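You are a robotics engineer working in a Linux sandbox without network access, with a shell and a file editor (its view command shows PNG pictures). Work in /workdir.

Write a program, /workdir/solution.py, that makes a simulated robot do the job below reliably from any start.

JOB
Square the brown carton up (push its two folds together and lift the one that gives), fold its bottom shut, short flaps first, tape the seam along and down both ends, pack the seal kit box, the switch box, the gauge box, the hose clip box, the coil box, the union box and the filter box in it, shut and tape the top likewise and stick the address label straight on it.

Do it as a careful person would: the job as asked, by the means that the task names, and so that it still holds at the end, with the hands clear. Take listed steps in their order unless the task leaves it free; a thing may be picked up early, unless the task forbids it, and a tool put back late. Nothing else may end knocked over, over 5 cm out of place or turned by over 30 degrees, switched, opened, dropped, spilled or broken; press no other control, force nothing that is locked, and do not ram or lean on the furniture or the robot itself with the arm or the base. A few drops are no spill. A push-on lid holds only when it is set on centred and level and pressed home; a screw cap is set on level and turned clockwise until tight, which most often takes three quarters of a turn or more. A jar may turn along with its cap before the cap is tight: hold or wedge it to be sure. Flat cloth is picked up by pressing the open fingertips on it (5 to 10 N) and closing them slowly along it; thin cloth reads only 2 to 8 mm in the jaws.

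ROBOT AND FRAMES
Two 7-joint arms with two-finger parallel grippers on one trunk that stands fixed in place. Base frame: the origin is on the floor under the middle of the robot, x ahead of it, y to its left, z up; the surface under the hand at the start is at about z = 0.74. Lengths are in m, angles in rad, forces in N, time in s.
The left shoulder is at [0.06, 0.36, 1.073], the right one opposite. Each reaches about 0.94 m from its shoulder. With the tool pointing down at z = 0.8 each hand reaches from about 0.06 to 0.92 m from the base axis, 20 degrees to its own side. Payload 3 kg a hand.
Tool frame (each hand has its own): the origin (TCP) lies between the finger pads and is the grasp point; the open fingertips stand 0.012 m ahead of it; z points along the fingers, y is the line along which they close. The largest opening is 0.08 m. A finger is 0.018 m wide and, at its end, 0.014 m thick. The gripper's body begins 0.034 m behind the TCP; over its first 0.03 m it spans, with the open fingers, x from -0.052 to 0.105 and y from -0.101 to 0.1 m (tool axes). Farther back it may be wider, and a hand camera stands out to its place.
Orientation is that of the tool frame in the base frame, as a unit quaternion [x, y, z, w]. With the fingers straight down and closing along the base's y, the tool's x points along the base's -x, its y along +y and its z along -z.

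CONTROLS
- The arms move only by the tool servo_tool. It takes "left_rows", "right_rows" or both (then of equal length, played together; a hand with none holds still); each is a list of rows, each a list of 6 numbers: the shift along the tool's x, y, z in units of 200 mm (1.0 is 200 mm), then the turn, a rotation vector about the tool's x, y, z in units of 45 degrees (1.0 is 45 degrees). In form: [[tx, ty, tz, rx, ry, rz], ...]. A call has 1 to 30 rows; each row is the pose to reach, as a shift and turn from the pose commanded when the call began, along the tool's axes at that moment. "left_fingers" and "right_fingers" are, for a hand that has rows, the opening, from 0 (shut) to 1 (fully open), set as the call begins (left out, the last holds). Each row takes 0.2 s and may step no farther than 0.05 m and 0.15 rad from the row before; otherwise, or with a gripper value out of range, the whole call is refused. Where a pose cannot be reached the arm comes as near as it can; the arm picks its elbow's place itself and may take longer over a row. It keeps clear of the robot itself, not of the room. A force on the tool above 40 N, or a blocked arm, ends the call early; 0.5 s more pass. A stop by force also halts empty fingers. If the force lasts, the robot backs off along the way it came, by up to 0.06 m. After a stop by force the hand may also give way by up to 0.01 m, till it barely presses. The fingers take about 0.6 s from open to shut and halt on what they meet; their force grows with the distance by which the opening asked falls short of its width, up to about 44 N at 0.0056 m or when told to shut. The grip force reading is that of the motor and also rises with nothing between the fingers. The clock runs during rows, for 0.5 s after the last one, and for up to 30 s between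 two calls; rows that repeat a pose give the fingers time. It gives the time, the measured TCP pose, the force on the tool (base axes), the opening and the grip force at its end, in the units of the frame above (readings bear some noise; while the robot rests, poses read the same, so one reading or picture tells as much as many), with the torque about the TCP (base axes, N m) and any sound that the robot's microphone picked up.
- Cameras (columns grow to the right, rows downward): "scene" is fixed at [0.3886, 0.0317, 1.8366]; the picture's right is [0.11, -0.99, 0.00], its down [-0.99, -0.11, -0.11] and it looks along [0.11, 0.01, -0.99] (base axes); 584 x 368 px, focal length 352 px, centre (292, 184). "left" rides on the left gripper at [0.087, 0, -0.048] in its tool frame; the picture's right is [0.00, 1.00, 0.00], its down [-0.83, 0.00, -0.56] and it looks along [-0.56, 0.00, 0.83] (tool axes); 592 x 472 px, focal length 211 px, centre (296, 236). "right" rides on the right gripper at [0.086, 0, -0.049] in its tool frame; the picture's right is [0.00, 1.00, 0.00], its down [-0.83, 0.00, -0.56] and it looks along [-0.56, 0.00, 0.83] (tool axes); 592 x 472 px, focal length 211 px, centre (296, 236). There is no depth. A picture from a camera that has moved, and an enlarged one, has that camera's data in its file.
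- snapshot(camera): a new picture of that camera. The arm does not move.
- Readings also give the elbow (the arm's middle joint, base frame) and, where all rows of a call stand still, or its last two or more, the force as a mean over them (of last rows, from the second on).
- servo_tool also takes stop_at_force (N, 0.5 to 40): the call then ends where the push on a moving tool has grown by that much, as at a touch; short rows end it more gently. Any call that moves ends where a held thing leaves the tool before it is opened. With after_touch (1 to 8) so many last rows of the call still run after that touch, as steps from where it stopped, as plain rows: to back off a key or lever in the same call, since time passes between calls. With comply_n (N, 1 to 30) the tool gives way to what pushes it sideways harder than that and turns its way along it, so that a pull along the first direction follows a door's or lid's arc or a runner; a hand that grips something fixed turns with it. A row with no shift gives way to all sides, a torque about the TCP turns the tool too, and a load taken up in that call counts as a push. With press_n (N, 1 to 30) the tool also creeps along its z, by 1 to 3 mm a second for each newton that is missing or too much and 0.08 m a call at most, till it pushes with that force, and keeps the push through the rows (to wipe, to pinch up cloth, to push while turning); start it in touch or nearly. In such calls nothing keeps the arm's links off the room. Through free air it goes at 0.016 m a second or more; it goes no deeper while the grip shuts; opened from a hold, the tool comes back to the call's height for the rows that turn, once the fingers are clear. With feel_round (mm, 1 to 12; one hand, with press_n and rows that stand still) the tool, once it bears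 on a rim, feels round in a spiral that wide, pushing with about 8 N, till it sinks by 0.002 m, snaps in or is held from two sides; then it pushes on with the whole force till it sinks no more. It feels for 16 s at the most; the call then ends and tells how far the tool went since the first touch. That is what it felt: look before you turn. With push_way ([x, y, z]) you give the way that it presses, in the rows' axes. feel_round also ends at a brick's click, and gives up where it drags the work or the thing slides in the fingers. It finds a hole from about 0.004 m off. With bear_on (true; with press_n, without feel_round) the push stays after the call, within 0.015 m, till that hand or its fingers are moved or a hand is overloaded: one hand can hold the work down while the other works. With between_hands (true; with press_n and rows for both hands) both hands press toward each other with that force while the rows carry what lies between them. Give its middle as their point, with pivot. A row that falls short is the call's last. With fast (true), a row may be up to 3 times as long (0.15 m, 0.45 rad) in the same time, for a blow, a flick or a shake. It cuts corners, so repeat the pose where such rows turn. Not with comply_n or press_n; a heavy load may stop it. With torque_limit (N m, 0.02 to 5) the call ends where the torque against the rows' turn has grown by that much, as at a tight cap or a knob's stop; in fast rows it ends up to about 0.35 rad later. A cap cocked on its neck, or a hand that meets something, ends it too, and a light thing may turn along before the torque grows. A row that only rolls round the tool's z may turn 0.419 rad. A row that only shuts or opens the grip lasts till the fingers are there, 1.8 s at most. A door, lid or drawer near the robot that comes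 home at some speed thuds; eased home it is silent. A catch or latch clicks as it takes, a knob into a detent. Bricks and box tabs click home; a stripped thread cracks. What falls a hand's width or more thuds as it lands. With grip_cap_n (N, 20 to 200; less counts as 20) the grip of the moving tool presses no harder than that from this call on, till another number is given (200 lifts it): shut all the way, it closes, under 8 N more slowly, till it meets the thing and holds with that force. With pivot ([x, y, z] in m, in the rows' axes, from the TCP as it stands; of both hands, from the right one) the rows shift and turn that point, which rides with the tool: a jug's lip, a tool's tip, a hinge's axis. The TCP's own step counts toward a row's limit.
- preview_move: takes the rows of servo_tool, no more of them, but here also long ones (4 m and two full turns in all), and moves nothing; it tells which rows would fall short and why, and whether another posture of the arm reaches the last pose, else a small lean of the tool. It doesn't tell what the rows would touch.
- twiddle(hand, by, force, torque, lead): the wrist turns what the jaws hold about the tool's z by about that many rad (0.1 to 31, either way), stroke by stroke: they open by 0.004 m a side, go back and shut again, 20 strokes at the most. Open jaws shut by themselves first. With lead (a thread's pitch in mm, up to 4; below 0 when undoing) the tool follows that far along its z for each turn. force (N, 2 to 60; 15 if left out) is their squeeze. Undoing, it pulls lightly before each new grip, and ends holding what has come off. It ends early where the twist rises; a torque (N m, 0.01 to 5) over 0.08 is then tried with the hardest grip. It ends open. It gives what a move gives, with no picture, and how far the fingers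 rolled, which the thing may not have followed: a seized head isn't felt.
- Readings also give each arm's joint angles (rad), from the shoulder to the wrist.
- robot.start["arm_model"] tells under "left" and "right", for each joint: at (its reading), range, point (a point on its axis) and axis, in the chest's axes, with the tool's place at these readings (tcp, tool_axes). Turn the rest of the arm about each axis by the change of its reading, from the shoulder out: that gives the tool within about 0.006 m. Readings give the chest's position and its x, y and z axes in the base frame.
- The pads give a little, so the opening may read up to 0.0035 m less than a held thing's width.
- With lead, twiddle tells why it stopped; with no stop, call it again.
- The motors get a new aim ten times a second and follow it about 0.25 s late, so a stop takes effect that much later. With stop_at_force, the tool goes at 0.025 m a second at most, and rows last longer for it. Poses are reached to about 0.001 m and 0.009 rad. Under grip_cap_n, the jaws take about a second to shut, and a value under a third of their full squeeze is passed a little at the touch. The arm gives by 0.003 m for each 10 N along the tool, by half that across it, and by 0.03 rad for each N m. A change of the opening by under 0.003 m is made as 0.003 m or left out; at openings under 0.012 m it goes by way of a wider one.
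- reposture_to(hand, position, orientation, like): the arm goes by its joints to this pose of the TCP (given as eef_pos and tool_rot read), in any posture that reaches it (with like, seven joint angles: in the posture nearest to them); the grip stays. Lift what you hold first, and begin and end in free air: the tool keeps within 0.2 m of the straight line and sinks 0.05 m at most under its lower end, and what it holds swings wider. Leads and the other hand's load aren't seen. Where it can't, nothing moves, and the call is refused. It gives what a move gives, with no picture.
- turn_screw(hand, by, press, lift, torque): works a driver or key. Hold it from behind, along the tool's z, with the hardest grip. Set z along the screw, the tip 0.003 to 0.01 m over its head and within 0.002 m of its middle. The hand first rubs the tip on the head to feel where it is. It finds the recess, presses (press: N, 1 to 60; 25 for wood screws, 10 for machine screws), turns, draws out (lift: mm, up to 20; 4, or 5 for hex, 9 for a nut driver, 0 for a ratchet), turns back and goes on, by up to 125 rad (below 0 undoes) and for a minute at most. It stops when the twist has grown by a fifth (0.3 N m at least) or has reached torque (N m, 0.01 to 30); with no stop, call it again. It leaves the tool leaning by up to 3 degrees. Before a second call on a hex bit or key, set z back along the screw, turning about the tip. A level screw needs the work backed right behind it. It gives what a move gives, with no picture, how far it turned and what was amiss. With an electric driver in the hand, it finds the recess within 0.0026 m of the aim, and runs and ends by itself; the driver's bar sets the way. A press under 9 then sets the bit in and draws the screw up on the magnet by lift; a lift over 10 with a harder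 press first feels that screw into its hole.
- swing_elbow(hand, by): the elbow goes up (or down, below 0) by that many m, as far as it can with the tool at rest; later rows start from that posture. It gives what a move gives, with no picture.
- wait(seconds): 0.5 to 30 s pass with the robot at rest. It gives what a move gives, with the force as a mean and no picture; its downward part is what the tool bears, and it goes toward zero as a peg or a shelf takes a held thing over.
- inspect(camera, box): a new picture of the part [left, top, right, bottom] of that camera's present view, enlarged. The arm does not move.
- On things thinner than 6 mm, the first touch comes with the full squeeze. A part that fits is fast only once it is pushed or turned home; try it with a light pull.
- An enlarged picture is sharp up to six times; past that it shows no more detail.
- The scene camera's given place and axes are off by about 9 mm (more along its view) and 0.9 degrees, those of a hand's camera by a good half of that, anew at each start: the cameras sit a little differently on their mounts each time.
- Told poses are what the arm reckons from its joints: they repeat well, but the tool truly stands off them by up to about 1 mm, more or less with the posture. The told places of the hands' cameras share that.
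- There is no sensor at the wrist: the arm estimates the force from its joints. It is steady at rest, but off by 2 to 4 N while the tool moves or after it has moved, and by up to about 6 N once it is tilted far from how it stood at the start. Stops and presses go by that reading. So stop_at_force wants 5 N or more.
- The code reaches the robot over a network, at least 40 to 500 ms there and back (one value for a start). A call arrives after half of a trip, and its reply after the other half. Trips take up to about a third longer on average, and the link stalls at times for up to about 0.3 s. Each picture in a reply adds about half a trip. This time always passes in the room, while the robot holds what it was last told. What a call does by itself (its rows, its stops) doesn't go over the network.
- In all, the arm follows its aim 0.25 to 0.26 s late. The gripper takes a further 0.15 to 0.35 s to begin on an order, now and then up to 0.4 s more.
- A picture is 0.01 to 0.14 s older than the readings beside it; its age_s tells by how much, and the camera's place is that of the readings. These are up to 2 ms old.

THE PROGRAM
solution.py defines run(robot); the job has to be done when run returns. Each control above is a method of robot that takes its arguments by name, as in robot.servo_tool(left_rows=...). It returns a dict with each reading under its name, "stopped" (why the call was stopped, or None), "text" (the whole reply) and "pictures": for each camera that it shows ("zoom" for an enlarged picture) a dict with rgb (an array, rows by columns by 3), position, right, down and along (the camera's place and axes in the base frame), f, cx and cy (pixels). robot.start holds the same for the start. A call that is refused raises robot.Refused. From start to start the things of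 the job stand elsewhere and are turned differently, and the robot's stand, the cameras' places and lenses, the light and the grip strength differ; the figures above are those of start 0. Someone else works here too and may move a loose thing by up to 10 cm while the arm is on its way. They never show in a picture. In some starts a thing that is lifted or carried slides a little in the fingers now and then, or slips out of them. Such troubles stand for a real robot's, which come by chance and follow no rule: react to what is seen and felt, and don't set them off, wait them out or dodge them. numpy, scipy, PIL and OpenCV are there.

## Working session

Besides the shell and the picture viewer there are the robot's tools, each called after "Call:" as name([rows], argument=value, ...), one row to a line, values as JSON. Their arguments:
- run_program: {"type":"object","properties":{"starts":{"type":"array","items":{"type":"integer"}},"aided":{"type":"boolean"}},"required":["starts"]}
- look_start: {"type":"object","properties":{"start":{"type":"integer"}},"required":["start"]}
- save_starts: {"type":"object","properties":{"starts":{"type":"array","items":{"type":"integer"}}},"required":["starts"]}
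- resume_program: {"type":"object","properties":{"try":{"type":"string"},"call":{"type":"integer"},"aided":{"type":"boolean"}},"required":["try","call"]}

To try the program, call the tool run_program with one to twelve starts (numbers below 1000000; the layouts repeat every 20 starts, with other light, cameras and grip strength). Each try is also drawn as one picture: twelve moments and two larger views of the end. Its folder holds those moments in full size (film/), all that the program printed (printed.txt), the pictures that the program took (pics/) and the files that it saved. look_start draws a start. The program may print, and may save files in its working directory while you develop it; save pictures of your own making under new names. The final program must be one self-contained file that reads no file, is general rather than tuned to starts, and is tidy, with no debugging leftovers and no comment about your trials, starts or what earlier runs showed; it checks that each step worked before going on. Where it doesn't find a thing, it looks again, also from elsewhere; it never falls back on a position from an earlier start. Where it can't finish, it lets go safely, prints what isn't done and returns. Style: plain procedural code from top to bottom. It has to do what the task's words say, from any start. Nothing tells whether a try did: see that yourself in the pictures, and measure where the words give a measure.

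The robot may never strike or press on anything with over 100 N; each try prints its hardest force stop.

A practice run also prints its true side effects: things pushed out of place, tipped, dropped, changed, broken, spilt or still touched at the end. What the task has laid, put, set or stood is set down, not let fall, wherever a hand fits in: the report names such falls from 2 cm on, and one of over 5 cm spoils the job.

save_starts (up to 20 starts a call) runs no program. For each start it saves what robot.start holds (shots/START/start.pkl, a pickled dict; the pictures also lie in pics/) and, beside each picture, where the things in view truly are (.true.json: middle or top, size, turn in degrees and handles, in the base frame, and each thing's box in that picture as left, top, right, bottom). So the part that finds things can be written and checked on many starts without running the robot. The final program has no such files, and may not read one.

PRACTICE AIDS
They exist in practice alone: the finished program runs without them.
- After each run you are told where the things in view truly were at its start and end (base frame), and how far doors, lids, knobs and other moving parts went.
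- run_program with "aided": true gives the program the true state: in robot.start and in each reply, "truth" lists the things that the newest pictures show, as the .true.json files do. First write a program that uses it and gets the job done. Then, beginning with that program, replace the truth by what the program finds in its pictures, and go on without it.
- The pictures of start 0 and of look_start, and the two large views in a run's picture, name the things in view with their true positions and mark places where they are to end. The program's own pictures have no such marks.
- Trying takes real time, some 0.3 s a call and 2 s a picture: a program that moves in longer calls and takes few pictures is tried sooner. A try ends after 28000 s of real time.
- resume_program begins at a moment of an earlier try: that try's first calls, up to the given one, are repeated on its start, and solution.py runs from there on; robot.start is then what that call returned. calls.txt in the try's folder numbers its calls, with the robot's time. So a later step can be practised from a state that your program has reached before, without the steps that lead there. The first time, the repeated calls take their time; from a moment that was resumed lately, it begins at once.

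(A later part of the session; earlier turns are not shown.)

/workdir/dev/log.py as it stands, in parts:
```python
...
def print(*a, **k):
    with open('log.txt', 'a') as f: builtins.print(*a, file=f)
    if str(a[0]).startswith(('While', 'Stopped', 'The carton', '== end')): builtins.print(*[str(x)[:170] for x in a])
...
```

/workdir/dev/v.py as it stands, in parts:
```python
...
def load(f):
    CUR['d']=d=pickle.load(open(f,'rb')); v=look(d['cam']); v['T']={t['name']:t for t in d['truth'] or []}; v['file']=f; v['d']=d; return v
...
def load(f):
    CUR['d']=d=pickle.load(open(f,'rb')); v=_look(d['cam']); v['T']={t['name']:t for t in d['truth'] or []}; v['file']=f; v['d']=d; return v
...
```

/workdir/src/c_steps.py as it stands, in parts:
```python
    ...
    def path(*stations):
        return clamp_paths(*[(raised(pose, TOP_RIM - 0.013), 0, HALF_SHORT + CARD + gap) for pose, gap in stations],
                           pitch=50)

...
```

View /tmp/a.png

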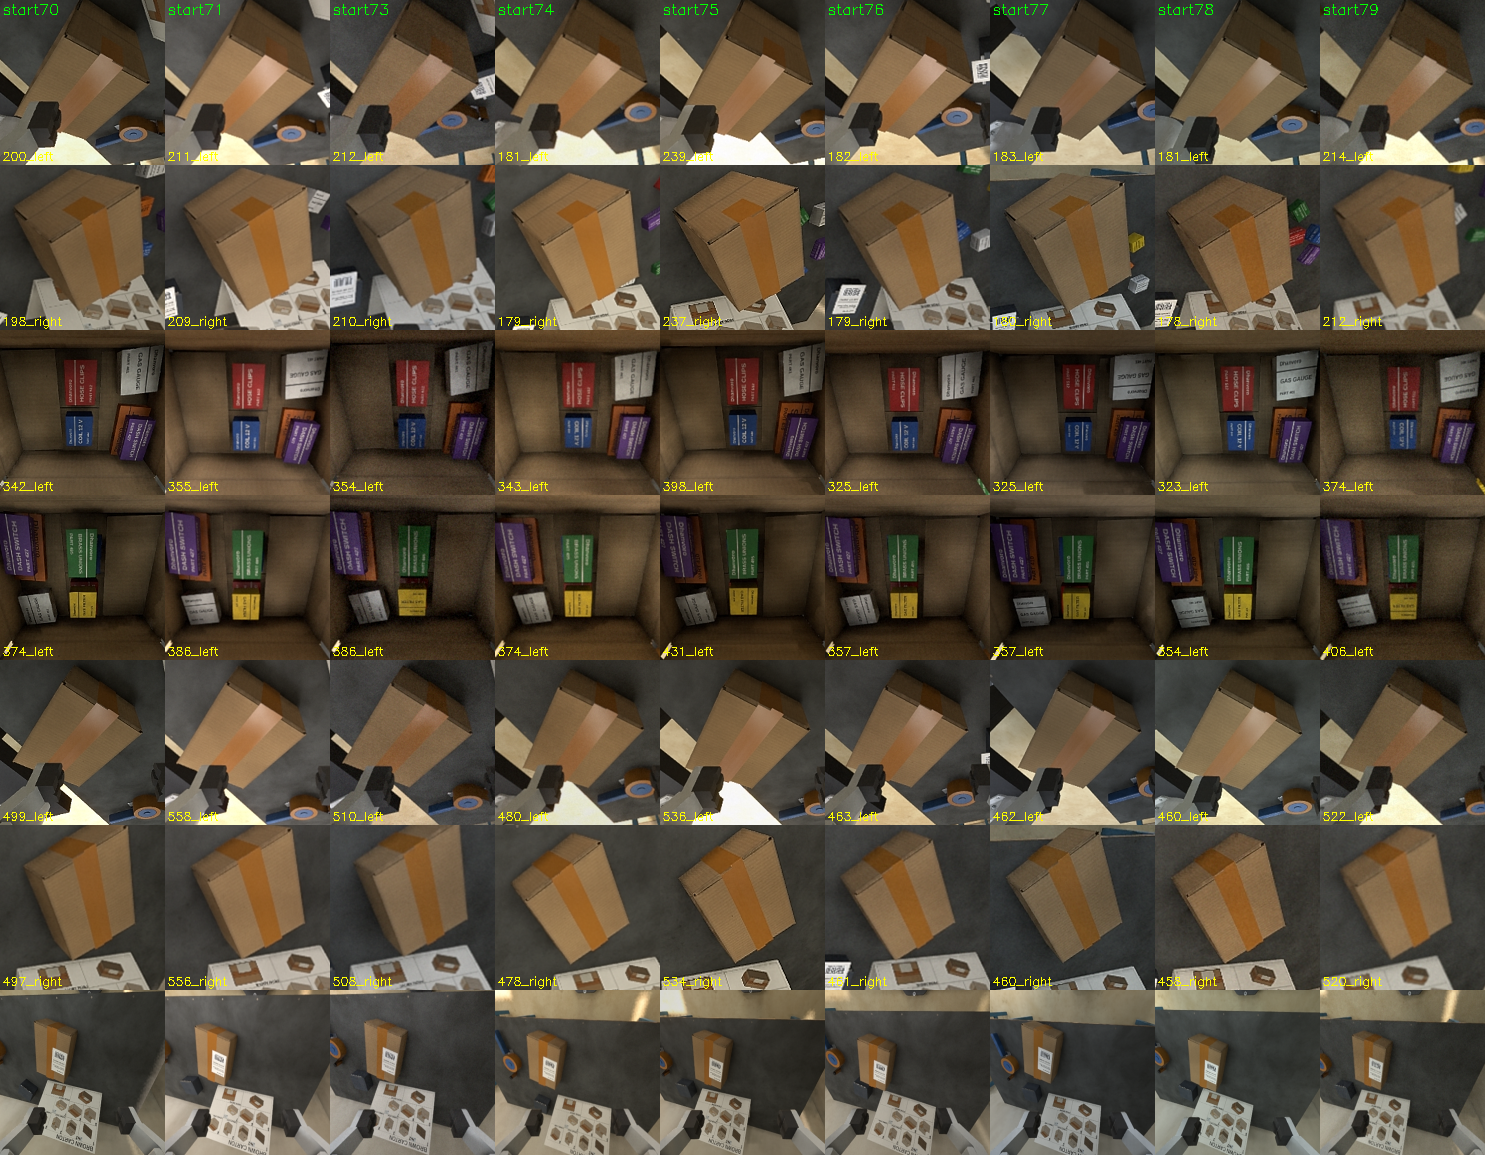

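Call:
run_program(starts=[85,86,87,88,89,90,91,92,93,94], aided=false)

```text
start 85: the program ran to its end; ended at 1197 s after 526 calls; force stops 0; side effects: none; picture: runs/116_start85/film.png
truly, at the start (base frame, m): brown carton middle [0.46, -0.065, 0.742], turned -90.0 degrees; seal kit box middle [0.53, 0.313, 0.752], turned 8.0 degrees; brown carton inside top [0.415, -0.065, 0.828], turned -90.0 degrees; switch box middle [0.654, -0.008, 0.754], turned 39.0 degrees; gauge box middle [0.53, 0.219, 0.758], turned 173.0 degrees; hose clip box middle [0.605, 0.105, 0.755], turned -10.0 degrees; coil box middle [0.437, 0.332, 0.76], turned -108.0 degrees; union box middle [0.675, 0.224, 0.753], turned 45.0 degrees; filter box middle [0.347, 0.246, 0.759], turned 71.0 degrees; address label middle [0.69, -0.35, 0.815], turned -90.0 degrees; brown carton back wall middle [0.46, -0.235, 0.752], turned to 178.0 degrees (shut 90.0, open 0.0); brown carton back top flap middle [0.554, -0.235, 0.752], turned to 0.0 degrees (shut 90.0, open 0.0); brown carton front top flap middle [0.554, -0.065, 0.742], turned to 0.0 degrees (shut 90.0, open 0.0); brown carton left wall middle [0.46, -0.03, 0.749], turned to 2.0 degrees (shut 90.0, open 0.0); brown carton left top flap middle [0.55, -0.03, 0.749], turned to 0.0 degrees (shut 90.0, open 0.0); brown carton back bottom flap middle [0.366, -0.235, 0.752], turned to 0.0 degrees (shut 90.0, open 0.0)
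truly, at the end (base frame, m): brown carton middle [0.469, -0.125, 0.792], turned 165.0 degrees; address label middle [0.509, -0.001, 0.845], turned -105.0 degrees; brown carton right top flap middle [0.415, -0.021, 0.839], turned to 89.8 degrees (shut 90.0, open 0.0); brown carton back top flap middle [0.502, 0.001, 0.843], turned to 90.1 degrees (shut 90.0, open 0.0); brown carton back wall middle [0.513, 0.043, 0.792], turned to 90.4 degrees (shut 90.0, open 0.0); brown carton right wall middle [0.373, -0.01, 0.792], turned to 89.6 degrees (shut 90.0, open 0.0); brown carton front top flap middle [0.48, -0.084, 0.843], turned to 90.0 degrees (shut 90.0, open 0.0); blue tape gun middle [0.482, -0.506, 0.769], turned 5.0 degrees; brown carton left top flap middle [0.567, -0.061, 0.839], turned to 89.8 degrees (shut 90.0, open 0.0)
truly, parts that move: brown carton back wall turns from 90 (shut) to 0 (open) degrees: 178 at the start, 45.5 to 178 on the way, 90.4 at the end; brown carton back top flap turns from 90 (shut) to 0 (open) degrees: 0 at the start, 0 to 90.3 on the way, 90.1 at the end; brown carton front top flap turns from 90 (shut) to 0 (open) degrees: 0 at the start, -1 to 90.3 on the way, 90 at the end; brown carton left wall turns from 90 (shut) to 0 (open) degrees: 2 at the start, 2 to 134.5 on the way, 89.6 at the end; brown carton left top flap turns from 90 (shut) to 0 (open) degrees: 0 at the start, 0 to 106.8 on the way, 89.8 at the end; brown carton back bottom flap turns from 90 (shut) to 0 (open) degrees: 0 at the start, 0 to 90.3 on the way, 90 at the end; brown carton front bottom flap turns from 90 (shut) to 0 (open) degrees: 0 at the start, -0.1 to 90.3 on the way, 90 at the end; brown carton left bottom flap turns from 90 (shut) to 0 (open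) degrees: 0 at the start, 0 to 149.6 on the way, 89.7 at the end
The carton is packed, taped and labelled.

start 86: the program ran to its end; ended at 1063 s after 477 calls; force stops 0; side effects: none; picture: runs/116_start86/film.png
truly, at the start (base frame, m): brown carton middle [0.56, -0.015, 0.742], turned -90.0 degrees; seal kit box middle [0.486, 0.382, 0.752], turned 154.0 degrees; brown carton inside top [0.515, -0.015, 0.828], turned -90.0 degrees; switch box middle [0.606, 0.164, 0.754], turned -69.0 degrees; gauge box middle [0.777, 0.327, 0.758], turned 170.0 degrees; hose clip box middle [0.631, 0.281, 0.755], turned 81.0 degrees; coil box middle [0.767, 0.029, 0.76], turned 60.0 degrees; union box middle [0.738, 0.112, 0.753], turned 97.0 degrees; filter box middle [0.439, 0.289, 0.759], turned 90.0 degrees; address label middle [0.79, -0.3, 0.815], turned -90.0 degrees; brown carton back wall middle [0.56, -0.185, 0.752], turned to 178.0 degrees (shut 90.0, open 0.0); brown carton back bottom flap middle [0.466, -0.185, 0.752], turned to 0.0 degrees (shut 90.0, open 0.0); brown carton right wall middle [0.56, -0.22, 0.745], turned to 2.0 degrees (shut 90.0, open 0.0); brown carton back top flap middle [0.654, -0.185, 0.752], turned to 0.0 degrees (shut 90.0, open 0.0); brown carton right bottom flap middle [0.47, -0.22, 0.745], turned to -0.0 degrees (shut 90.0, open 0.0); brown carton left wall middle [0.56, 0.02, 0.749], turned to 2.0 degrees (shut 90.0, open 0.0)
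truly, at the end (base frame, m): brown carton middle [0.53, -0.166, 0.792], turned 166.0 degrees; address label middle [0.564, -0.039, 0.845], turned -105.0 degrees; brown carton front top flap middle [0.541, -0.124, 0.843], turned to 90.0 degrees (shut 90.0, open 0.0); brown carton right top flap middle [0.474, -0.061, 0.839], turned to 89.7 degrees (shut 90.0, open 0.0); brown carton back top flap middle [0.56, -0.039, 0.843], turned to 90.0 degrees (shut 90.0, open 0.0); brown carton right wall middle [0.432, -0.051, 0.792], turned to 89.0 degrees (shut 90.0, open 0.0); brown carton back wall middle [0.571, 0.003, 0.792], turned to 91.0 degrees (shut 90.0, open 0.0); blue tape gun middle [0.583, -0.449, 0.769], turned 5.0 degrees
truly, parts that move: brown carton back wall turns from 90 (shut) to 0 (open) degrees: 178 at the start, 45.5 to 178 on the way, 91 at the end; brown carton back bottom flap turns from 90 (shut) to 0 (open) degrees: 0 at the start, 0 to 90.3 on the way, 90 at the end; brown carton right wall turns from 90 (shut) to 0 (open) degrees: 2 at the start, 2 to 134.5 on the way, 89 at the end; brown carton back top flap turns from 90 (shut) to 0 (open) degrees: 0 at the start, -0.3 to 90.3 on the way, 90 at the end; brown carton right bottom flap turns from 90 (shut) to 0 (open) degrees: -0 at the start, -0 to 145 on the way, 89.7 at the end; brown carton left wall turns from 90 (shut) to 0 (open) degrees: 2 at the start, 2 to 90.4 on the way, 89 at the end; brown carton right top flap turns from 90 (shut) to 0 (open) degrees: -0 at the start, -0 to 106.6 on the way, 89.7 at the end; brown carton front bottom flap turns from 90 (shut) to 0 (open) degrees: 0 at the start, -0.3 to 90.3 on the way, 90 at the end
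The carton is packed, taped and labelled.

start 87: the program ran to its end; ended at 1083 s after 510 calls; force stops 0; side effects: none; picture: runs/116_start87/film.png
truly, at the start (base frame, m): brown carton middle [0.61, 0.035, 0.742], turned -90.0 degrees; seal kit box middle [0.517, 0.361, 0.752], turned 54.0 degrees; brown carton inside top [0.565, 0.035, 0.828], turned -90.0 degrees; switch box middle [0.808, 0.252, 0.754], turned 173.0 degrees; gauge box middle [0.794, 0.349, 0.758], turned 11.0 degrees; hose clip box middle [0.794, 0.027, 0.755], turned -22.0 degrees; coil box middle [0.695, 0.207, 0.76], turned -157.0 degrees; union box middle [0.68, 0.434, 0.753], turned 171.0 degrees; filter box middle [0.552, 0.209, 0.759], turned -67.0 degrees; address label middle [0.84, -0.25, 0.815], turned -90.0 degrees; brown carton back bottom flap middle [0.516, -0.135, 0.752], turned to 0.0 degrees (shut 90.0, open 0.0); brown carton back wall middle [0.61, -0.135, 0.752], turned to 178.0 degrees (shut 90.0, open 0.0); brown carton back top flap middle [0.704, -0.135, 0.752], turned to 0.0 degrees (shut 90.0, open 0.0); brown carton front bottom flap middle [0.516, 0.035, 0.742], turned to 0.0 degrees (shut 90.0, open 0.0); brown carton left bottom flap middle [0.52, 0.07, 0.749], turned to 0.0 degrees (shut 90.0, open 0.0); brown carton left wall middle [0.61, 0.07, 0.749], turned to 2.0 degrees (shut 90.0, open 0.0)
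truly, at the end (base frame, m): brown carton middle [0.532, -0.166, 0.792], turned 166.0 degrees; address label middle [0.568, -0.038, 0.845], turned -104.0 degrees; brown carton front top flap middle [0.543, -0.124, 0.843], turned to 90.0 degrees (shut 90.0, open 0.0); brown carton back top flap middle [0.563, -0.039, 0.843], turned to 90.0 degrees (shut 90.0, open 0.0); brown carton right top flap middle [0.477, -0.062, 0.839], turned to 89.7 degrees (shut 90.0, open 0.0); brown carton back wall middle [0.574, 0.003, 0.792], turned to 90.6 degrees (shut 90.0, open 0.0); brown carton right wall middle [0.435, -0.051, 0.792], turned to 89.4 degrees (shut 90.0, open 0.0); blue tape gun middle [0.634, -0.4, 0.769], turned 5.0 degrees
truly, parts that move: brown carton back bottom flap turns from 90 (shut) to 0 (open) degrees: 0 at the start, 0 to 90.3 on the way, 90 at the end; brown carton back wall turns from 90 (shut) to 0 (open) degrees: 178 at the start, 45.2 to 178 on the way, 90.6 at the end; brown carton back top flap turns from 90 (shut) to 0 (open) degrees: 0 at the start, -0.1 to 90.3 on the way, 90 at the end; brown carton front bottom flap turns from 90 (shut) to 0 (open) degrees: 0 at the start, 0 to 90.3 on the way, 90 at the end; brown carton left bottom flap turns from 90 (shut) to 0 (open) degrees: 0 at the start, 0 to 146 on the way, 89.7 at the end; brown carton left wall turns from 90 (shut) to 0 (open) degrees: 2 at the start, 2 to 134.8 on the way, 89.4 at the end; brown carton front top flap turns from 90 (shut) to 0 (open) degrees: 0 at the start, -0.1 to 90.3 on the way, 90 at the end; brown carton left top flap turns from 90 (shut) to 0 (open) degrees: 0 at the start, 0 to 107 on the way, 89.7 at the end
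While trying to pack the switch box: stopped in row 5 (left hand): the held thing left the tool; the commanded pose is now the measured one.
While trying to pack the switch box: the fingers came down on something at the switch box.
The carton is packed, taped and labelled.

start 88: the program ran to its end; ended at 1023 s after 471 calls; force stops 0; side effects: none; picture: runs/116_start88/film.png
truly, at the start (base frame, m): brown carton middle [0.537, -0.026, 0.742], turned -102.0 degrees; seal kit box middle [0.461, 0.292, 0.752], turned -93.0 degrees; brown carton inside top [0.493, -0.017, 0.828], turned -102.0 degrees; switch box middle [0.456, 0.179, 0.754], turned -129.0 degrees; gauge box middle [0.656, 0.237, 0.758], turned 118.0 degrees; hose clip box middle [0.547, 0.16, 0.755], turned -55.0 degrees; coil box middle [0.556, 0.396, 0.76], turned -80.0 degrees; union box middle [0.713, 0.131, 0.753], turned -15.0 degrees; filter box middle [0.541, 0.257, 0.759], turned -127.0 degrees; address label middle [0.752, -0.283, 0.815], turned -82.0 degrees; label feeder middle [0.777, -0.279, 0.777], turned -82.0 degrees; brown carton back top flap middle [0.592, -0.212, 0.752], turned to 0.0 degrees (shut 90.0, open 0.0); brown carton back wall middle [0.501, -0.192, 0.752], turned to 178.0 degrees (shut 90.0, open 0.0); brown carton front top flap middle [0.629, -0.046, 0.742], turned to 0.0 degrees (shut 90.0, open 0.0); brown carton left top flap middle [0.632, -0.011, 0.749], turned to 0.0 degrees (shut 90.0, open 0.0); blue tape gun middle [0.529, -0.453, 0.769], turned 5.0 degrees
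truly, at the end (base frame, m): brown carton middle [0.531, -0.166, 0.792], turned 165.0 degrees; address label middle [0.57, -0.04, 0.845], turned -105.0 degrees; brown carton right top flap middle [0.477, -0.061, 0.839], turned to 89.8 degrees (shut 90.0, open 0.0); brown carton front top flap middle [0.542, -0.124, 0.843], turned to 90.0 degrees (shut 90.0, open 0.0); brown carton back top flap middle [0.563, -0.039, 0.843], turned to 90.0 degrees (shut 90.0, open 0.0); blue tape gun middle [0.534, -0.449, 0.769], turned 5.0 degrees; brown carton right wall middle [0.435, -0.05, 0.792], turned to 89.3 degrees (shut 90.0, open 0.0)
truly, parts that move: brown carton back top flap turns from 90 (shut) to 0 (open) degrees: 0 at the start, -0.4 to 90.3 on the way, 90 at the end; brown carton back wall turns from 90 (shut) to 0 (open) degrees: 178 at the start, 45.1 to 178 on the way, 90.7 at the end; brown carton front top flap turns from 90 (shut) to 0 (open) degrees: 0 at the start, -0.4 to 90.3 on the way, 90 at the end; brown carton left top flap turns from 90 (shut) to 0 (open) degrees: 0 at the start, 0 to 106.9 on the way, 89.8 at the end; brown carton back bottom flap turns from 90 (shut) to 0 (open) degrees: 0 at the start, 0 to 90.3 on the way, 90 at the end; brown carton front bottom flap turns from 90 (shut) to 0 (open) degrees: 0 at the start, -0.1 to 90.3 on the way, 90 at the end; brown carton left bottom flap turns from 90 (shut) to 0 (open) degrees: 0 at the start, 0 to 146.7 on the way, 89.7 at the end; brown carton left wall turns from 90 (shut) to 0 (open) degrees: 2 at the start, 2 to 90 on the way, 89.3 at the end
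The carton is packed, taped and labelled.

start 89: the program ran to its end; ended at 898 s after 432 calls; force stops 5, the hardest at 47 N; side effects: none; picture: runs/116_start89/film.png
truly, at the start (base frame, m): brown carton middle [0.557, -0.121, 0.742], turned -101.0 degrees; seal kit box middle [0.653, 0.191, 0.752], turned 39.0 degrees; brown carton inside top [0.513, -0.112, 0.828], turned -101.0 degrees; switch box middle [0.478, 0.104, 0.754], turned 164.0 degrees; gauge box middle [0.766, 0.203, 0.758], turned 38.0 degrees; hose clip box middle [0.727, 0.046, 0.755], turned -37.0 degrees; coil box middle [0.704, 0.328, 0.76], turned -95.0 degrees; union box middle [0.633, 0.076, 0.753], turned 42.0 degrees; filter box middle [0.462, 0.199, 0.759], turned 154.0 degrees; address label middle [0.821, -0.401, 0.815], turned -115.0 degrees; brown carton back top flap middle [0.615, -0.306, 0.752], turned to 0.0 degrees (shut 90.0, open 0.0); brown carton front top flap middle [0.649, -0.14, 0.742], turned to 0.0 degrees (shut 90.0, open 0.0); brown carton left top flap middle [0.652, -0.105, 0.749], turned to 0.0 degrees (shut 90.0, open 0.0); brown carton back wall middle [0.523, -0.288, 0.752], turned to 178.0 degrees (shut 90.0, open 0.0); brown carton left wall middle [0.564, -0.087, 0.749], turned to 2.0 degrees (shut 90.0, open 0.0); brown carton right top flap middle [0.604, -0.34, 0.745], turned to -0.0 degrees (shut 90.0, open 0.0)
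truly, at the end (base frame, m): brown carton middle [0.58, -0.15, 0.792], turned -153.0 degrees; seal kit box middle [0.572, 0.178, 0.752], turned 36.0 degrees; gauge box middle [0.592, 0.01, 0.765], turned 125.0 degrees; union box middle [0.554, -0.103, 0.796], turned -63.0 degrees; filter box middle [0.527, -0.046, 0.792], turned -63.0 degrees; address label middle [0.821, -0.401, 0.815], turned -115.0 degrees; brown carton back top flap middle [0.499, 0.002, 0.886], turned to 0.7 degrees (shut 90.0, open 0.0); brown carton front top flap middle [0.566, -0.122, 0.871], turned to 49.0 degrees (shut 90.0, open 0.0); brown carton right top flap middle [0.469, -0.109, 0.842], turned to 86.4 degrees (shut 90.0, open 0.0); brown carton back wall middle [0.499, 0.003, 0.792], turned to 91.0 degrees (shut 90.0, open 0.0); brown carton right wall middle [0.431, -0.129, 0.792], turned to 89.0 degrees (shut 90.0, open 0.0); brown carton left top flap middle [0.61, -0.039, 0.841], turned to 88.0 degrees (shut 90.0, open 0.0)
truly, parts that move: brown carton back top flap turns from 90 (shut) to 0 (open) degrees: 0 at the start, 0 to 1.1 on the way, 0.7 at the end; brown carton front top flap turns from 90 (shut) to 0 (open) degrees: 0 at the start, -0.7 to 90 on the way, 49 at the end; brown carton left top flap turns from 90 (shut) to 0 (open) degrees: 0 at the start, 0 to 108.8 on the way, 88 at the end; brown carton back wall turns from 90 (shut) to 0 (open) degrees: 178 at the start, 45.4 to 178 on the way, 91 at the end; brown carton left wall turns from 90 (shut) to 0 (open) degrees: 2 at the start, 2 to 90.3 on the way, 89 at the end; brown carton right top flap turns from 90 (shut) to 0 (open) degrees: -0 at the start, -0.3 to 104.1 on the way, 86.4 at the end; brown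 carton right wall turns from 90 (shut) to 0 (open) degrees: 2 at the start, 2 to 134.6 on the way, 89 at the end; brown carton back bottom flap turns from 90 (shut) to 0 (open) degrees: 0 at the start, 0 to 90.3 on the way, 89.9 at the end
While trying to pack the seal kit box: the fingers did not close on the seal kit box.
While trying to fold the long top flaps: the robot refused a move (it found no way there; nothing moved).
While trying to tape the top: stopped in row 16 (left hand): the force on the tool passed its limit at 44 N (the readings are from after the stop); the commanded pose is now the measured one.
While trying to tape the top: stopped in row 16 (left hand): the force on the tool passed its limit at 45 N (the readings are from after the stop); the commanded pose is now the measured one.
While trying to tape the top: stopped in row 16 (left hand): the force on the tool passed its limit at 46 N (the readings are from after the stop); the commanded pose is now the measured one.
While trying to tape the top: stopped in row 16 (left hand): the force on the tool passed its limit at 47 N (the readings are from after the stop); the commanded pose is now the measured one.
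While trying to tape the top: stopped in row 16 (left hand): the force on the tool passed its limit at 47 N (the readings are from after the stop); the commanded pose is now the measured one.
Stopped: could not tape the top. Not done: taping the top, sticking the label on.

start 90: the program ran to its end; ended at 1198 s after 495 calls; force stops 0; side effects: none; picture: runs/116_start90/film.png
truly, at the start (base frame, m): brown carton middle [0.4, -0.126, 0.742], turned -70.0 degrees; seal kit box middle [0.504, 0.106, 0.752], turned 100.0 degrees; brown carton inside top [0.358, -0.141, 0.828], turned -70.0 degrees; switch box middle [0.549, 0.255, 0.754], turned 35.0 degrees; gauge box middle [0.379, 0.094, 0.758], turned -170.0 degrees; hose clip box middle [0.609, -0.038, 0.755], turned -54.0 degrees; coil box middle [0.645, 0.188, 0.76], turned -86.0 degrees; union box middle [0.596, 0.089, 0.753], turned 96.0 degrees; filter box middle [0.395, 0.205, 0.759], turned -151.0 degrees; address label middle [0.798, -0.361, 0.815], turned -125.0 degrees; brown carton back wall middle [0.458, -0.285, 0.752], turned to 178.0 degrees (shut 90.0, open 0.0); brown carton back top flap middle [0.546, -0.253, 0.752], turned to 0.0 degrees (shut 90.0, open 0.0); brown carton back bottom flap middle [0.37, -0.317, 0.752], turned to 0.0 degrees (shut 90.0, open 0.0); blue tape gun middle [0.479, -0.553, 0.769], turned 5.0 degrees; brown carton front top flap middle [0.488, -0.093, 0.742], turned to 0.0 degrees (shut 90.0, open 0.0); brown carton left wall middle [0.387, -0.093, 0.749], turned to 2.0 degrees (shut 90.0, open 0.0)
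truly, at the end (base frame, m): brown carton middle [0.474, -0.136, 0.792], turned 165.0 degrees; address label middle [0.514, -0.013, 0.845], turned -105.0 degrees; brown carton right top flap middle [0.419, -0.031, 0.839], turned to 89.9 degrees (shut 90.0, open 0.0); brown carton back top flap middle [0.505, -0.009, 0.843], turned to 90.1 degrees (shut 90.0, open 0.0); brown carton front top flap middle [0.485, -0.094, 0.843], turned to 90.0 degrees (shut 90.0, open 0.0); brown carton back wall middle [0.516, 0.033, 0.792], turned to 90.8 degrees (shut 90.0, open 0.0); brown carton right wall middle [0.377, -0.02, 0.792], turned to 89.2 degrees (shut 90.0, open 0.0)
truly, parts that move: brown carton back wall turns from 90 (shut) to 0 (open) degrees: 178 at the start, 45 to 178 on the way, 90.8 at the end; brown carton back top flap turns from 90 (shut) to 0 (open) degrees: 0 at the start, -0.1 to 90.3 on the way, 90.1 at the end; brown carton back bottom flap turns from 90 (shut) to 0 (open) degrees: 0 at the start, 0 to 90.3 on the way, 90 at the end; brown carton front top flap turns from 90 (shut) to 0 (open) degrees: 0 at the start, -0.5 to 90.3 on the way, 90 at the end; brown carton left wall turns from 90 (shut) to 0 (open) degrees: 2 at the start, 2 to 90.2 on the way, 89.2 at the end; brown carton left bottom flap turns from 90 (shut) to 0 (open) degrees: 0 at the start, 0 to 145.9 on the way, 89.7 at the end; brown carton front bottom flap turns from 90 (shut) to 0 (open) degrees: 0 at the start, 0 to 90.3 on the way, 90 at the end; brown carton left top flap turns from 90 (shut) to 0 (open) degrees: 0 at the start, 0 to 108.1 on the way, 89.9 at the end
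The carton is packed, taped and labelled.

start 91: the program ran to its end; ended at 1124 s after 510 calls; force stops 0; side effects: none; picture: runs/116_start91/film.png
truly, at the start (base frame, m): seal kit box middle [0.348, 0.323, 0.752], turned -45.0 degrees; brown carton inside top [0.325, -0.115, 0.828], turned -87.0 degrees; switch box middle [0.574, 0.227, 0.754], turned 92.0 degrees; gauge box middle [0.492, 0.09, 0.758], turned 74.0 degrees; hose clip box middle [0.652, -0.036, 0.755], turned 90.0 degrees; coil box middle [0.461, 0.299, 0.76], turned 30.0 degrees; union box middle [0.608, 0.085, 0.753], turned -85.0 degrees; filter box middle [0.411, 0.169, 0.759], turned -16.0 degrees; address label middle [0.738, -0.365, 0.815], turned -82.0 degrees; brown carton back top flap middle [0.471, -0.279, 0.752], turned to 0.0 degrees (shut 90.0, open 0.0); brown carton right top flap middle [0.469, -0.314, 0.745], turned to -0.0 degrees (shut 90.0, open 0.0); leaflet middle [0.837, 0.071, 0.873], turned -90.0 degrees; brown carton front top flap middle [0.463, -0.109, 0.742], turned to 0.0 degrees (shut 90.0, open 0.0); label feeder middle [0.763, -0.361, 0.777], turned -82.0 degrees; brown carton left top flap middle [0.458, -0.074, 0.749], turned to 0.0 degrees (shut 90.0, open 0.0); brown carton back wall middle [0.377, -0.283, 0.752], turned to 178.0 degrees (shut 90.0, open 0.0)
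truly, at the end (base frame, m): brown carton middle [0.487, -0.163, 0.792], turned 165.0 degrees; address label middle [0.524, -0.039, 0.845], turned -105.0 degrees; brown carton front top flap middle [0.498, -0.121, 0.843], turned to 90.0 degrees (shut 90.0, open 0.0); brown carton right top flap middle [0.431, -0.057, 0.839], turned to 89.9 degrees (shut 90.0, open 0.0); brown carton back top flap middle [0.516, -0.035, 0.843], turned to 90.1 degrees (shut 90.0, open 0.0); brown carton back wall middle [0.527, 0.006, 0.792], turned to 91.6 degrees (shut 90.0, open 0.0); brown carton right wall middle [0.389, -0.047, 0.792], turned to 88.4 degrees (shut 90.0, open 0.0)
truly, parts that move: brown carton back top flap turns from 90 (shut) to 0 (open) degrees: 0 at the start, 0 to 90.3 on the way, 90.1 at the end; brown carton right top flap turns from 90 (shut) to 0 (open) degrees: -0 at the start, -0.9 to 106.5 on the way, 89.9 at the end; brown carton front top flap turns from 90 (shut) to 0 (open) degrees: 0 at the start, -0.8 to 90.3 on the way, 90 at the end; brown carton left top flap turns from 90 (shut) to 0 (open) degrees: 0 at the start, 0 to 107.1 on the way, 89.9 at the end; brown carton back wall turns from 90 (shut) to 0 (open) degrees: 178 at the start, 45.6 to 178 on the way, 91.6 at the end; brown carton right wall turns from 90 (shut) to 0 (open) degrees: 2 at the start, 2 to 134.4 on the way, 88.4 at the end; brown carton back bottom flap turns from 90 (shut) to 0 (open) degrees: 0 at the start, 0 to 90.3 on the way, 90 at the end; brown carton front bottom flap turns from 90 (shut) to 0 (open) degrees: 0 at the start, 0 to 90.3 on the way, 90 at the end
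The carton is packed, taped and labelled.

start 92: the program ran to its end; ended at 995 s after 460 calls; force stops 0; side effects: none; picture: runs/116_start92/film.png
truly, at the start (base frame, m): brown carton middle [0.673, -0.098, 0.742], turned -83.0 degrees; seal kit box middle [0.482, 0.257, 0.752], turned -90.0 degrees; brown carton inside top [0.629, -0.103, 0.828], turned -83.0 degrees; switch box middle [0.578, 0.32, 0.754], turned -121.0 degrees; gauge box middle [0.542, 0.139, 0.758], turned -127.0 degrees; hose clip box middle [0.675, 0.122, 0.755], turned 163.0 degrees; coil box middle [0.675, 0.215, 0.76], turned 165.0 degrees; union box middle [0.771, 0.207, 0.753], turned 114.0 degrees; filter box middle [0.673, 0.291, 0.759], turned 1.0 degrees; address label middle [0.909, -0.309, 0.815], turned -98.0 degrees; brown carton back bottom flap middle [0.6, -0.278, 0.752], turned to 0.0 degrees (shut 90.0, open 0.0); brown carton right bottom flap middle [0.608, -0.312, 0.745], turned to -0.0 degrees (shut 90.0, open 0.0); brown carton front bottom flap middle [0.58, -0.109, 0.742], turned to 0.0 degrees (shut 90.0, open 0.0); brown carton left bottom flap middle [0.579, -0.074, 0.749], turned to 0.0 degrees (shut 90.0, open 0.0); brown carton back wall middle [0.693, -0.267, 0.752], turned to 178.0 degrees (shut 90.0, open 0.0); brown carton right wall middle [0.697, -0.302, 0.745], turned to 2.0 degrees (shut 90.0, open 0.0)
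truly, at the end (base frame, m): brown carton middle [0.537, -0.167, 0.792], turned 165.0 degrees; address label middle [0.569, -0.045, 0.845], turned -105.0 degrees; brown carton front top flap middle [0.548, -0.126, 0.843], turned to 90.0 degrees (shut 90.0, open 0.0); brown carton back top flap middle [0.567, -0.04, 0.843], turned to 90.1 degrees (shut 90.0, open 0.0); brown carton right top flap middle [0.482, -0.062, 0.839], turned to 89.8 degrees (shut 90.0, open 0.0); brown carton back wall middle [0.578, 0.001, 0.792], turned to 91.1 degrees (shut 90.0, open 0.0); brown carton right wall middle [0.44, -0.052, 0.792], turned to 88.9 degrees (shut 90.0, open 0.0); brown carton left top flap middle [0.633, -0.104, 0.839], turned to 89.8 degrees (shut 90.0, open 0.0)
truly, parts that move: brown carton back bottom flap turns from 90 (shut) to 0 (open) degrees: 0 at the start, 0 to 90.3 on the way, 90 at the end; brown carton right bottom flap turns from 90 (shut) to 0 (open) degrees: -0 at the start, -0 to 146.7 on the way, 89.7 at the end; brown carton front bottom flap turns from 90 (shut) to 0 (open) degrees: 0 at the start, 0 to 90.3 on the way, 90 at the end; brown carton left bottom flap turns from 90 (shut) to 0 (open) degrees: 0 at the start, 0 to 145.9 on the way, 89.7 at the end; brown carton back wall turns from 90 (shut) to 0 (open) degrees: 178 at the start, 45 to 178 on the way, 91.1 at the end; brown carton right wall turns from 90 (shut) to 0 (open) degrees: 2 at the start, 2 to 135 on the way, 88.9 at the end; brown carton left wall turns from 90 (shut) to 0 (open) degrees: 2 at the start, 2 to 90.5 on the way, 88.9 at the end; brown carton left top flap turns from 90 (shut) to 0 (open) degrees: 0 at the start, 0 to 107.8 on the way, 89.8 at the end
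The carton is packed, taped and labelled.

start 93: the program ran to its end; ended at 1178 s after 559 calls; force stops 0; side effects: none; picture: runs/116_start93/film.png
truly, at the start (base frame, m): brown carton middle [0.492, -0.05, 0.742], turned -104.0 degrees; seal kit box middle [0.313, 0.321, 0.752], turned 115.0 degrees; brown carton inside top [0.448, -0.039, 0.828], turned -104.0 degrees; switch box middle [0.413, 0.379, 0.754], turned -92.0 degrees; gauge box middle [0.579, 0.23, 0.758], turned -166.0 degrees; hose clip box middle [0.643, 0.134, 0.755], turned -8.0 degrees; coil box middle [0.523, 0.345, 0.76], turned 119.0 degrees; union box middle [0.494, 0.19, 0.753], turned -41.0 degrees; filter box middle [0.407, 0.272, 0.759], turned -123.0 degrees; address label middle [0.69, -0.3, 0.815], turned -90.0 degrees; brown carton back top flap middle [0.542, -0.238, 0.752], turned to 0.0 degrees (shut 90.0, open 0.0); brown carton back wall middle [0.451, -0.215, 0.752], turned to 178.0 degrees (shut 90.0, open 0.0); brown carton right top flap middle [0.529, -0.271, 0.745], turned to -0.0 degrees (shut 90.0, open 0.0); brown carton front top flap middle [0.583, -0.073, 0.742], turned to 0.0 degrees (shut 90.0, open 0.0); brown carton right wall middle [0.442, -0.249, 0.745], turned to 2.0 degrees (shut 90.0, open 0.0); brown carton left top flap middle [0.587, -0.038, 0.749], turned to 0.0 degrees (shut 90.0, open 0.0)
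truly, at the end (base frame, m): brown carton middle [0.464, -0.117, 0.792], turned 165.0 degrees; address label middle [0.499, 0.008, 0.845], turned -105.0 degrees; brown carton back top flap middle [0.494, 0.01, 0.843], turned to 90.1 degrees (shut 90.0, open 0.0); brown carton right top flap middle [0.409, -0.011, 0.839], turned to 89.9 degrees (shut 90.0, open 0.0); brown carton back wall middle [0.505, 0.052, 0.792], turned to 91.5 degrees (shut 90.0, open 0.0); brown carton right wall middle [0.367, -0.001, 0.792], turned to 88.5 degrees (shut 90.0, open 0.0); blue tape gun middle [0.481, -0.447, 0.769], turned 5.0 degrees; brown carton front top flap middle [0.475, -0.075, 0.843], turned to 90.0 degrees (shut 90.0, open 0.0); brown carton left top flap middle [0.56, -0.053, 0.839], turned to 89.9 degrees (shut 90.0, open 0.0)
truly, parts that move: brown carton back top flap turns from 90 (shut) to 0 (open) degrees: 0 at the start, -0.1 to 90.3 on the way, 90.1 at the end; brown carton back wall turns from 90 (shut) to 0 (open) degrees: 178 at the start, 45 to 178 on the way, 91.5 at the end; brown carton right top flap turns from 90 (shut) to 0 (open) degrees: -0 at the start, -0.5 to 108 on the way, 89.9 at the end; brown carton front top flap turns from 90 (shut) to 0 (open) degrees: 0 at the start, -0.2 to 90.3 on the way, 90 at the end; brown carton right wall turns from 90 (shut) to 0 (open) degrees: 2 at the start, 2 to 135 on the way, 88.5 at the end; brown carton left top flap turns from 90 (shut) to 0 (open) degrees: 0 at the start, 0 to 106.9 on the way, 89.9 at the end; brown carton left wall turns from 90 (shut) to 0 (open) degrees: 2 at the start, 2 to 90.3 on the way, 88.5 at the end; brown carton back bottom flap turns from 90 (shut) to 0 (open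) degrees: 0 at the start, 0 to 90.3 on the way, 90 at the end
While trying to move the seal kit box aside: the fingers did not close on the seal kit box.
While trying to pack the seal kit box: stopped in row 4 (left hand): the held thing left the tool; the commanded pose is now the measured one.
While trying to pack the union box: stopped in row 9 (left hand): the held thing left the tool; the commanded pose is now the measured one.
The carton is packed, taped and labelled.

start 94: the program ran to its end; ended at 1068 s after 480 calls; force stops 0; side effects: none; picture: runs/116_start94/film.png
truly, at the start (base frame, m): brown carton middle [0.553, 0.011, 0.742], turned -91.0 degrees; seal kit box middle [0.536, 0.5, 0.752], turned 119.0 degrees; brown carton inside top [0.509, 0.011, 0.828], turned -91.0 degrees; switch box middle [0.55, 0.246, 0.754], turned -59.0 degrees; gauge box middle [0.778, 0.226, 0.758], turned -169.0 degrees; hose clip box middle [0.443, 0.237, 0.755], turned 67.0 degrees; coil box middle [0.663, 0.438, 0.76], turned 40.0 degrees; union box middle [0.764, 0.391, 0.753], turned 114.0 degrees; filter box middle [0.545, 0.393, 0.759], turned 160.0 degrees; address label middle [0.914, -0.21, 0.815], turned -103.0 degrees; brown carton back top flap middle [0.646, -0.16, 0.752], turned to 0.0 degrees (shut 90.0, open 0.0); brown carton right top flap middle [0.641, -0.195, 0.745], turned to -0.0 degrees (shut 90.0, open 0.0); brown carton back wall middle [0.552, -0.159, 0.752], turned to 178.0 degrees (shut 90.0, open 0.0); brown carton right wall middle [0.552, -0.194, 0.745], turned to 2.0 degrees (shut 90.0, open 0.0); brown carton front top flap middle [0.647, 0.01, 0.742], turned to 0.0 degrees (shut 90.0, open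 0.0); brown carton back bottom flap middle [0.458, -0.158, 0.752], turned to 0.0 degrees (shut 90.0, open 0.0)
truly, at the end (base frame, m): brown carton middle [0.535, -0.168, 0.792], turned 165.0 degrees; address label middle [0.572, -0.041, 0.845], turned -105.0 degrees; brown carton front top flap middle [0.546, -0.126, 0.843], turned to 90.0 degrees (shut 90.0, open 0.0); brown carton right top flap middle [0.48, -0.063, 0.839], turned to 89.7 degrees (shut 90.0, open 0.0); brown carton back top flap middle [0.566, -0.041, 0.843], turned to 90.0 degrees (shut 90.0, open 0.0); blue tape gun middle [0.581, -0.403, 0.769], turned 5.0 degrees; brown carton right wall middle [0.438, -0.052, 0.792], turned to 89.3 degrees (shut 90.0, open 0.0); brown carton back wall middle [0.578, 0.001, 0.792], turned to 90.7 degrees (shut 90.0, open 0.0)
truly, parts that move: brown carton back top flap turns from 90 (shut) to 0 (open) degrees: 0 at the start, -0.3 to 90.3 on the way, 90 at the end; brown carton right top flap turns from 90 (shut) to 0 (open) degrees: -0 at the start, -0 to 106.6 on the way, 89.7 at the end; brown carton back wall turns from 90 (shut) to 0 (open) degrees: 178 at the start, 45.4 to 178 on the way, 90.7 at the end; brown carton right wall turns from 90 (shut) to 0 (open) degrees: 2 at the start, 2 to 134.6 on the way, 89.3 at the end; brown carton front top flap turns from 90 (shut) to 0 (open) degrees: 0 at the start, -1 to 90.3 on the way, 90 at the end; brown carton back bottom flap turns from 90 (shut) to 0 (open) degrees: 0 at the start, 0 to 90.3 on the way, 90 at the end; brown carton right bottom flap turns from 90 (shut) to 0 (open) degrees: -0 at the start, -0 to 145.6 on the way, 89.7 at the end; brown carton front bottom flap turns from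 90 (shut) to 0 (open) degrees: 0 at the start, 0 to 90.3 on the way, 90 at the end
While trying to pack the filter box: the fingers did not close on the filter box.
The carton is packed, taped and labelled.
```

```bash
cd /workdir; python3 - <<'E'
import json,glob,os,numpy as np,cv2
fs=sorted(glob.glob('runs/116_start89/pics/*.json'),key=lambda f:int(os.path.basename(f).split('_')[0]))
print([(os.path.basename(f)[:-5],*[round(x,2) for x in json.load(open(f))['position']]) for f in fs if int(os.path.basename(f).split('_')[0]) in list(range(215,245))+list(range(365,412))])
c=[l.split() for l in open('runs/116_start89/calls.txt')]
print(' '.join(l[0]+l[3][:4] for l in c if 190<int(l[0])<204 or 335<int(l[0])<378))
E
sed -n '/^def fit_carton/,/^def find(/p' src/d2_see.py | head -90; sed -n '/^def fold_top_long_flaps/,/^def gun_grasp/p' src/c_steps.py
```

```text
[('215_right', 0.38, -0.39, 1.09), ('224_left', 0.33, 0.1, 1.21), ('225_right', 0.33, -0.46, 1.21), ('228_left', 0.73, 0.25, 0.89), ('238_left', 0.48, -0.23, 1.05), ('239_right', 0.33, -0.46, 1.21), ('240_left', 0.48, -0.23, 1.05), ('242_left', 0.53, -0.12, 1.05), ('366_right', 0.33, -0.46, 1.21), ('372_left', 0.53, -0.12, 1.05), ('373_right', 0.33, -0.46, 1.21), ('375_right', 0.33, -0.46, 1.21), ('384_left', 0.33, 0.2, 1.21), ('385_right', 0.33, -0.36, 1.21), ('388_left', 0.44, 0.16, 1.04), ('389_right', 0.45, -0.33, 1.04), ('398_left', 0.33, 0.2, 1.21), ('399_right', 0.33, -0.36, 1.21), ('401_right', 0.33, -0.36, 1.21), ('408_left', 0.33, 0.2, 1.21), ('409_right', 0.33, -0.36, 1.21), ('411_left', 0.57, -0.13, 1.09)]
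191snap 192serv 193serv 194serv 195wait 196serv 197serv 198repo 199repo 200snap 201snap 202snap 203repo 336repo 337repo 338snap 339snap 340repo 341repo 342snap 343snap 344serv 345serv 346wait 347serv 348serv 349repo 350repo 351snap 352snap 353repo 354snap 355serv 356serv 357serv 358serv 359serv 360repo 361snap 362snap 363repo 364snap 365snap 366serv 367repo 368serv 369serv 370serv 371serv 372wait 373serv 374serv 375repo 376serv 377serv
def fit_carton(lie, places, views):
    """The carton's values in one lie that fit the pictures best, and the share of its outline that matches."""
    def model(values, view):
        return carton_shape(lie, values)

    racks = (FLAT_RACK, 45, 90, 130) if lie == "lying" else (90,)
    folds = [(0, 0, 0, 0)]
    if lie in ("bottom up", "upright"):
        folds += [(62, 62, 0, 0), (88, 88, 52, 52), (90, 90, 90, 90)]
    free = np.full(4, len(folds) > 1)
    found = [search(model, [[*place, rack, *fold] for place in places], [0.02, 0.02, 6] + [0] * 5, views, "card")
             for rack in racks for fold in folds]
    values = search(model, found, [0.005, 0.005, 2, 8 * (lie == "lying"), *(24 * free)], views, "card")
    return refine(model, values, [0.005, 0.005, 2, 2, *(1 + 5 * free)], views, "card", (5, 3, 2))


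def see_carton(guesses):
    """Look at the carton with both hands clear, first for the guessed lies and poses, then for any."""
    park()
    views = [look(hand) for hand in HANDS]
    fits = [(*fit_carton(lie, [place_of(pose)], views), lie) for lie, pose in guesses.items()]
    if max(share for _, share, _ in fits) < 0.65:
        views += [overview(hand) for hand in HANDS]
        places = [state["carton"][:2, 3] + (x, y) for x in (-0.07, 0, 0.07) for y in (-0.07, 0, 0.07)]
        fits = [(*fit_carton(lie, [(*place, yaw_of(pose) + yaw) for place in places], views), lie)
                for lie, pose in guesses.items() for yaw in (0, 35, -35, 70, -70)]
        park()
    values, share, lie = max(fits, key=lambda fit: fit[1])
    if share < 0.5:
        raise Failed("the carton cannot be made out")
    state.update(lie=lie, carton=ground(*values[:3]), rack=values[3], flaps=np.minimum(values[4:], 90))
    return lie


def follow_carton(views):
    """Where these pictures put the carton, taken in the shape in which it was last seen."""
    def model(values, view):
        return carton_shape(state["lie"], [*values, state["rack"], *state["flaps"]])

    old = place_of(state["carton"])
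    new, share = refine(model, search(model, [old], (0.02, 0.02, 6), views, "card"), (0.004, 0.004, 2), views, "card")
    old, old_share = refine(model, old, (0.002, 0.002, 1), views, "card")
    return ground(*(new if share > old_share + 0.1 else old))


def confirm_carton(*hands):
    distance, angle = apart(state["carton"], follow_carton([look(hand) for hand in hands]))
    if distance > 0.008 or angle > 0.08:
        raise Failed("the carton is no longer where it was seen")


def view_inside(lane):
    visit("left", in_lane(lane, 0, 0.265))
    return look("left")


def patch_inside(name, view):
    """A mask of where a picture shows the box's colour in the open carton."""
    inside = silhouette(view, [cuboid(state["carton"], (-0.115, -0.08, TABLE + 0.005), (0.115, 0.08, TABLE + 0.07))])
    colour = BOXES[name]["colour"].replace("pale", "grey")
    lettering = np.ones((3, 3) if colour == "grey" else (7, 7))
    patch = cv2.morphologyEx((likeness(view, colour) > 0) * inside, cv2.MORPH_CLOSE, lettering)
    return cv2.morphologyEx(patch, cv2.MORPH_OPEN, np.ones((9, 9)))


def see_inside(name):
    """Whether the box lies in the open carton."""
    view = view_inside(BOXES[name]["stow"][0])
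    state["carton"] = follow_carton([view, look("right")])
    return patch_inside(name, view).sum() > 750


def middle_of(views, patches):
    """The point where the lines of sight to the middles of two patches meet."""
    if not all(patch.any() for patch in patches):
        raise Failed("a box is hidden from one side")
    pixels = [np.argwhere(patch).mean(axis=0)[::-1] for patch in patches]
    pairs = [[on_level(view, pixel, height) for view, pixel in zip(views, pixels)]
             for height in TABLE + np.arange(0.01, 0.13, 0.002)]
    return np.mean(min(pairs, key=lambda pair: np.linalg.norm(pair[0] - pair[1])), axis=0)


def locate_inside(name):
    """The middle of a box in the open carton, in the carton's frame."""
    lane = BOXES[name]["stow"][0]
    views = [view_inside(lane), view_inside(-lane)]
    return carry(np.linalg.inv(state["carton"]), middle_of(views, [patch_inside(name, view) for view in views]))


def see_tape(rim):
def fold_top_long_flaps(carton):
    """The left hand keeps the short flaps down till the right one has brought a long flap over them."""
    def holding(height, back=0.0):
        hand = tool([0, -0.006, TOP_RIM + 0.0137 + height], [0, -sin(27), -cos(27)], -Y)
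        return carton @ hand @ shift(0, 0, -back)

    def leading(angle, gap=0.0):
        lean = np.interp(angle, [50, 85], [80, 45])
        hand = tool([0, 0, 0], [0, sin(lean), -cos(lean)], Z)
        normal = np.array([0, -cos(angle), sin(angle)])
        reach = np.interp(angle, [0, 20, 40, 50, 70], [0.07, 0.065, 0.052, 0.046, 0.05])
        clear = CARD + gap + 0.012 * abs(normal @ hand[:3, 2]) + 0.008 * abs(normal @ hand[:3, 0])
        point = [0.05, reach * sin(angle) - HALF_SHORT, TOP_RIM + reach * cos(angle)] + clear * normal
        return carton @ shift(*point) @ hand

    def following(angle, gap=0.0):
        return flap_push(carton, (HALF_SHORT, TOP_RIM), 1, angle, np.interp(angle, [45, 90], [0.065, 0.05]), gap, -0.03)

    travel("left", holding(0.15), holding(0))
    confirm_carton(*HANDS)
    go("left", holding(0.045), holding(-0.004), step=[0.02, 0.005], grip=0.08)
    travel("right", raised(leading(0, 0.08), 0.12), leading(0), leading(90))
    go("right", leading(0, 0.05), leading(0, 0.008), step=[0.045, 0.015], grip=0.08)
    go("right", *[leading(angle) for angle in steps(-4, 50, 16)])
    go("left", holding(0.01), holding(0.03, 0.02), holding(0.16, 0.03), step=[0.005, 0.01, 0.04])
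    go("right", *[leading(angle) for angle in steps(50, 90, 10)], leading(90, -0.004))
    travel("left", raised(following(0, 0.07), 0.13), following(0), following(90))
    go("left", following(0, 0.03), following(0, 0.008), step=[0.045, 0.015], grip=0)
    go("left", *[following(angle) for angle in steps(-4, 92, 24)])
    call("wait", seconds=10)
    angles = steps(90, 30, 10)
    move({"left": [following(angle) for angle in angles] + [raised(following(0, 0.05), 0.12)],
          "right": [leading(angle) for angle in angles] + [raised(leading(0, 0.05), 0.14)]})
    park()


# ---------------------------------------------------------------- tape

def gun_grasp(gun):
```

```bash
cd /workdir && python3 - <<'E'
import cv2,numpy as np,glob,os
P='runs/116_start89/pics/'
names=sorted((os.path.basename(f)[:-4] for f in glob.glob(P+'*.png')),key=lambda s:int(s.split('_')[0]))
later=[n for n in names if 411<int(n.split('_')[0])<440]; print(later)
ts=[]
for n in ['238_left','242_left']+later[1:5]:
    im=cv2.imread(P+n+'.png'); t=cv2.resize(im[40:370,110:480],(250,223),interpolation=cv2.INTER_AREA); t=np.clip(t*1.3,0,255).astype('u1')
    cv2.putText(t,n,(2,14),0,0.45,(0,255,0),1); ts.append(t)
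cv2.imwrite('/tmp/a.png',np.hstack(ts))
E
sed -n 377,386p runs/116_start89/calls.txt | tr '\n' ';'
```

```text
['412_right', '428_left', '429_right', '431_left', '432_right', '439_left']
377 805.2 s servo_tool;378 810.9 s reposture_to;379 811.0 s snapshot;380 811.2 s snapshot;381 814.4 s reposture_to;382 814.5 s snapshot;383 814.7 s snapshot;384 818.8 s servo_tool;385 820.9 s wait;386 822.4 s servo_tool;
```

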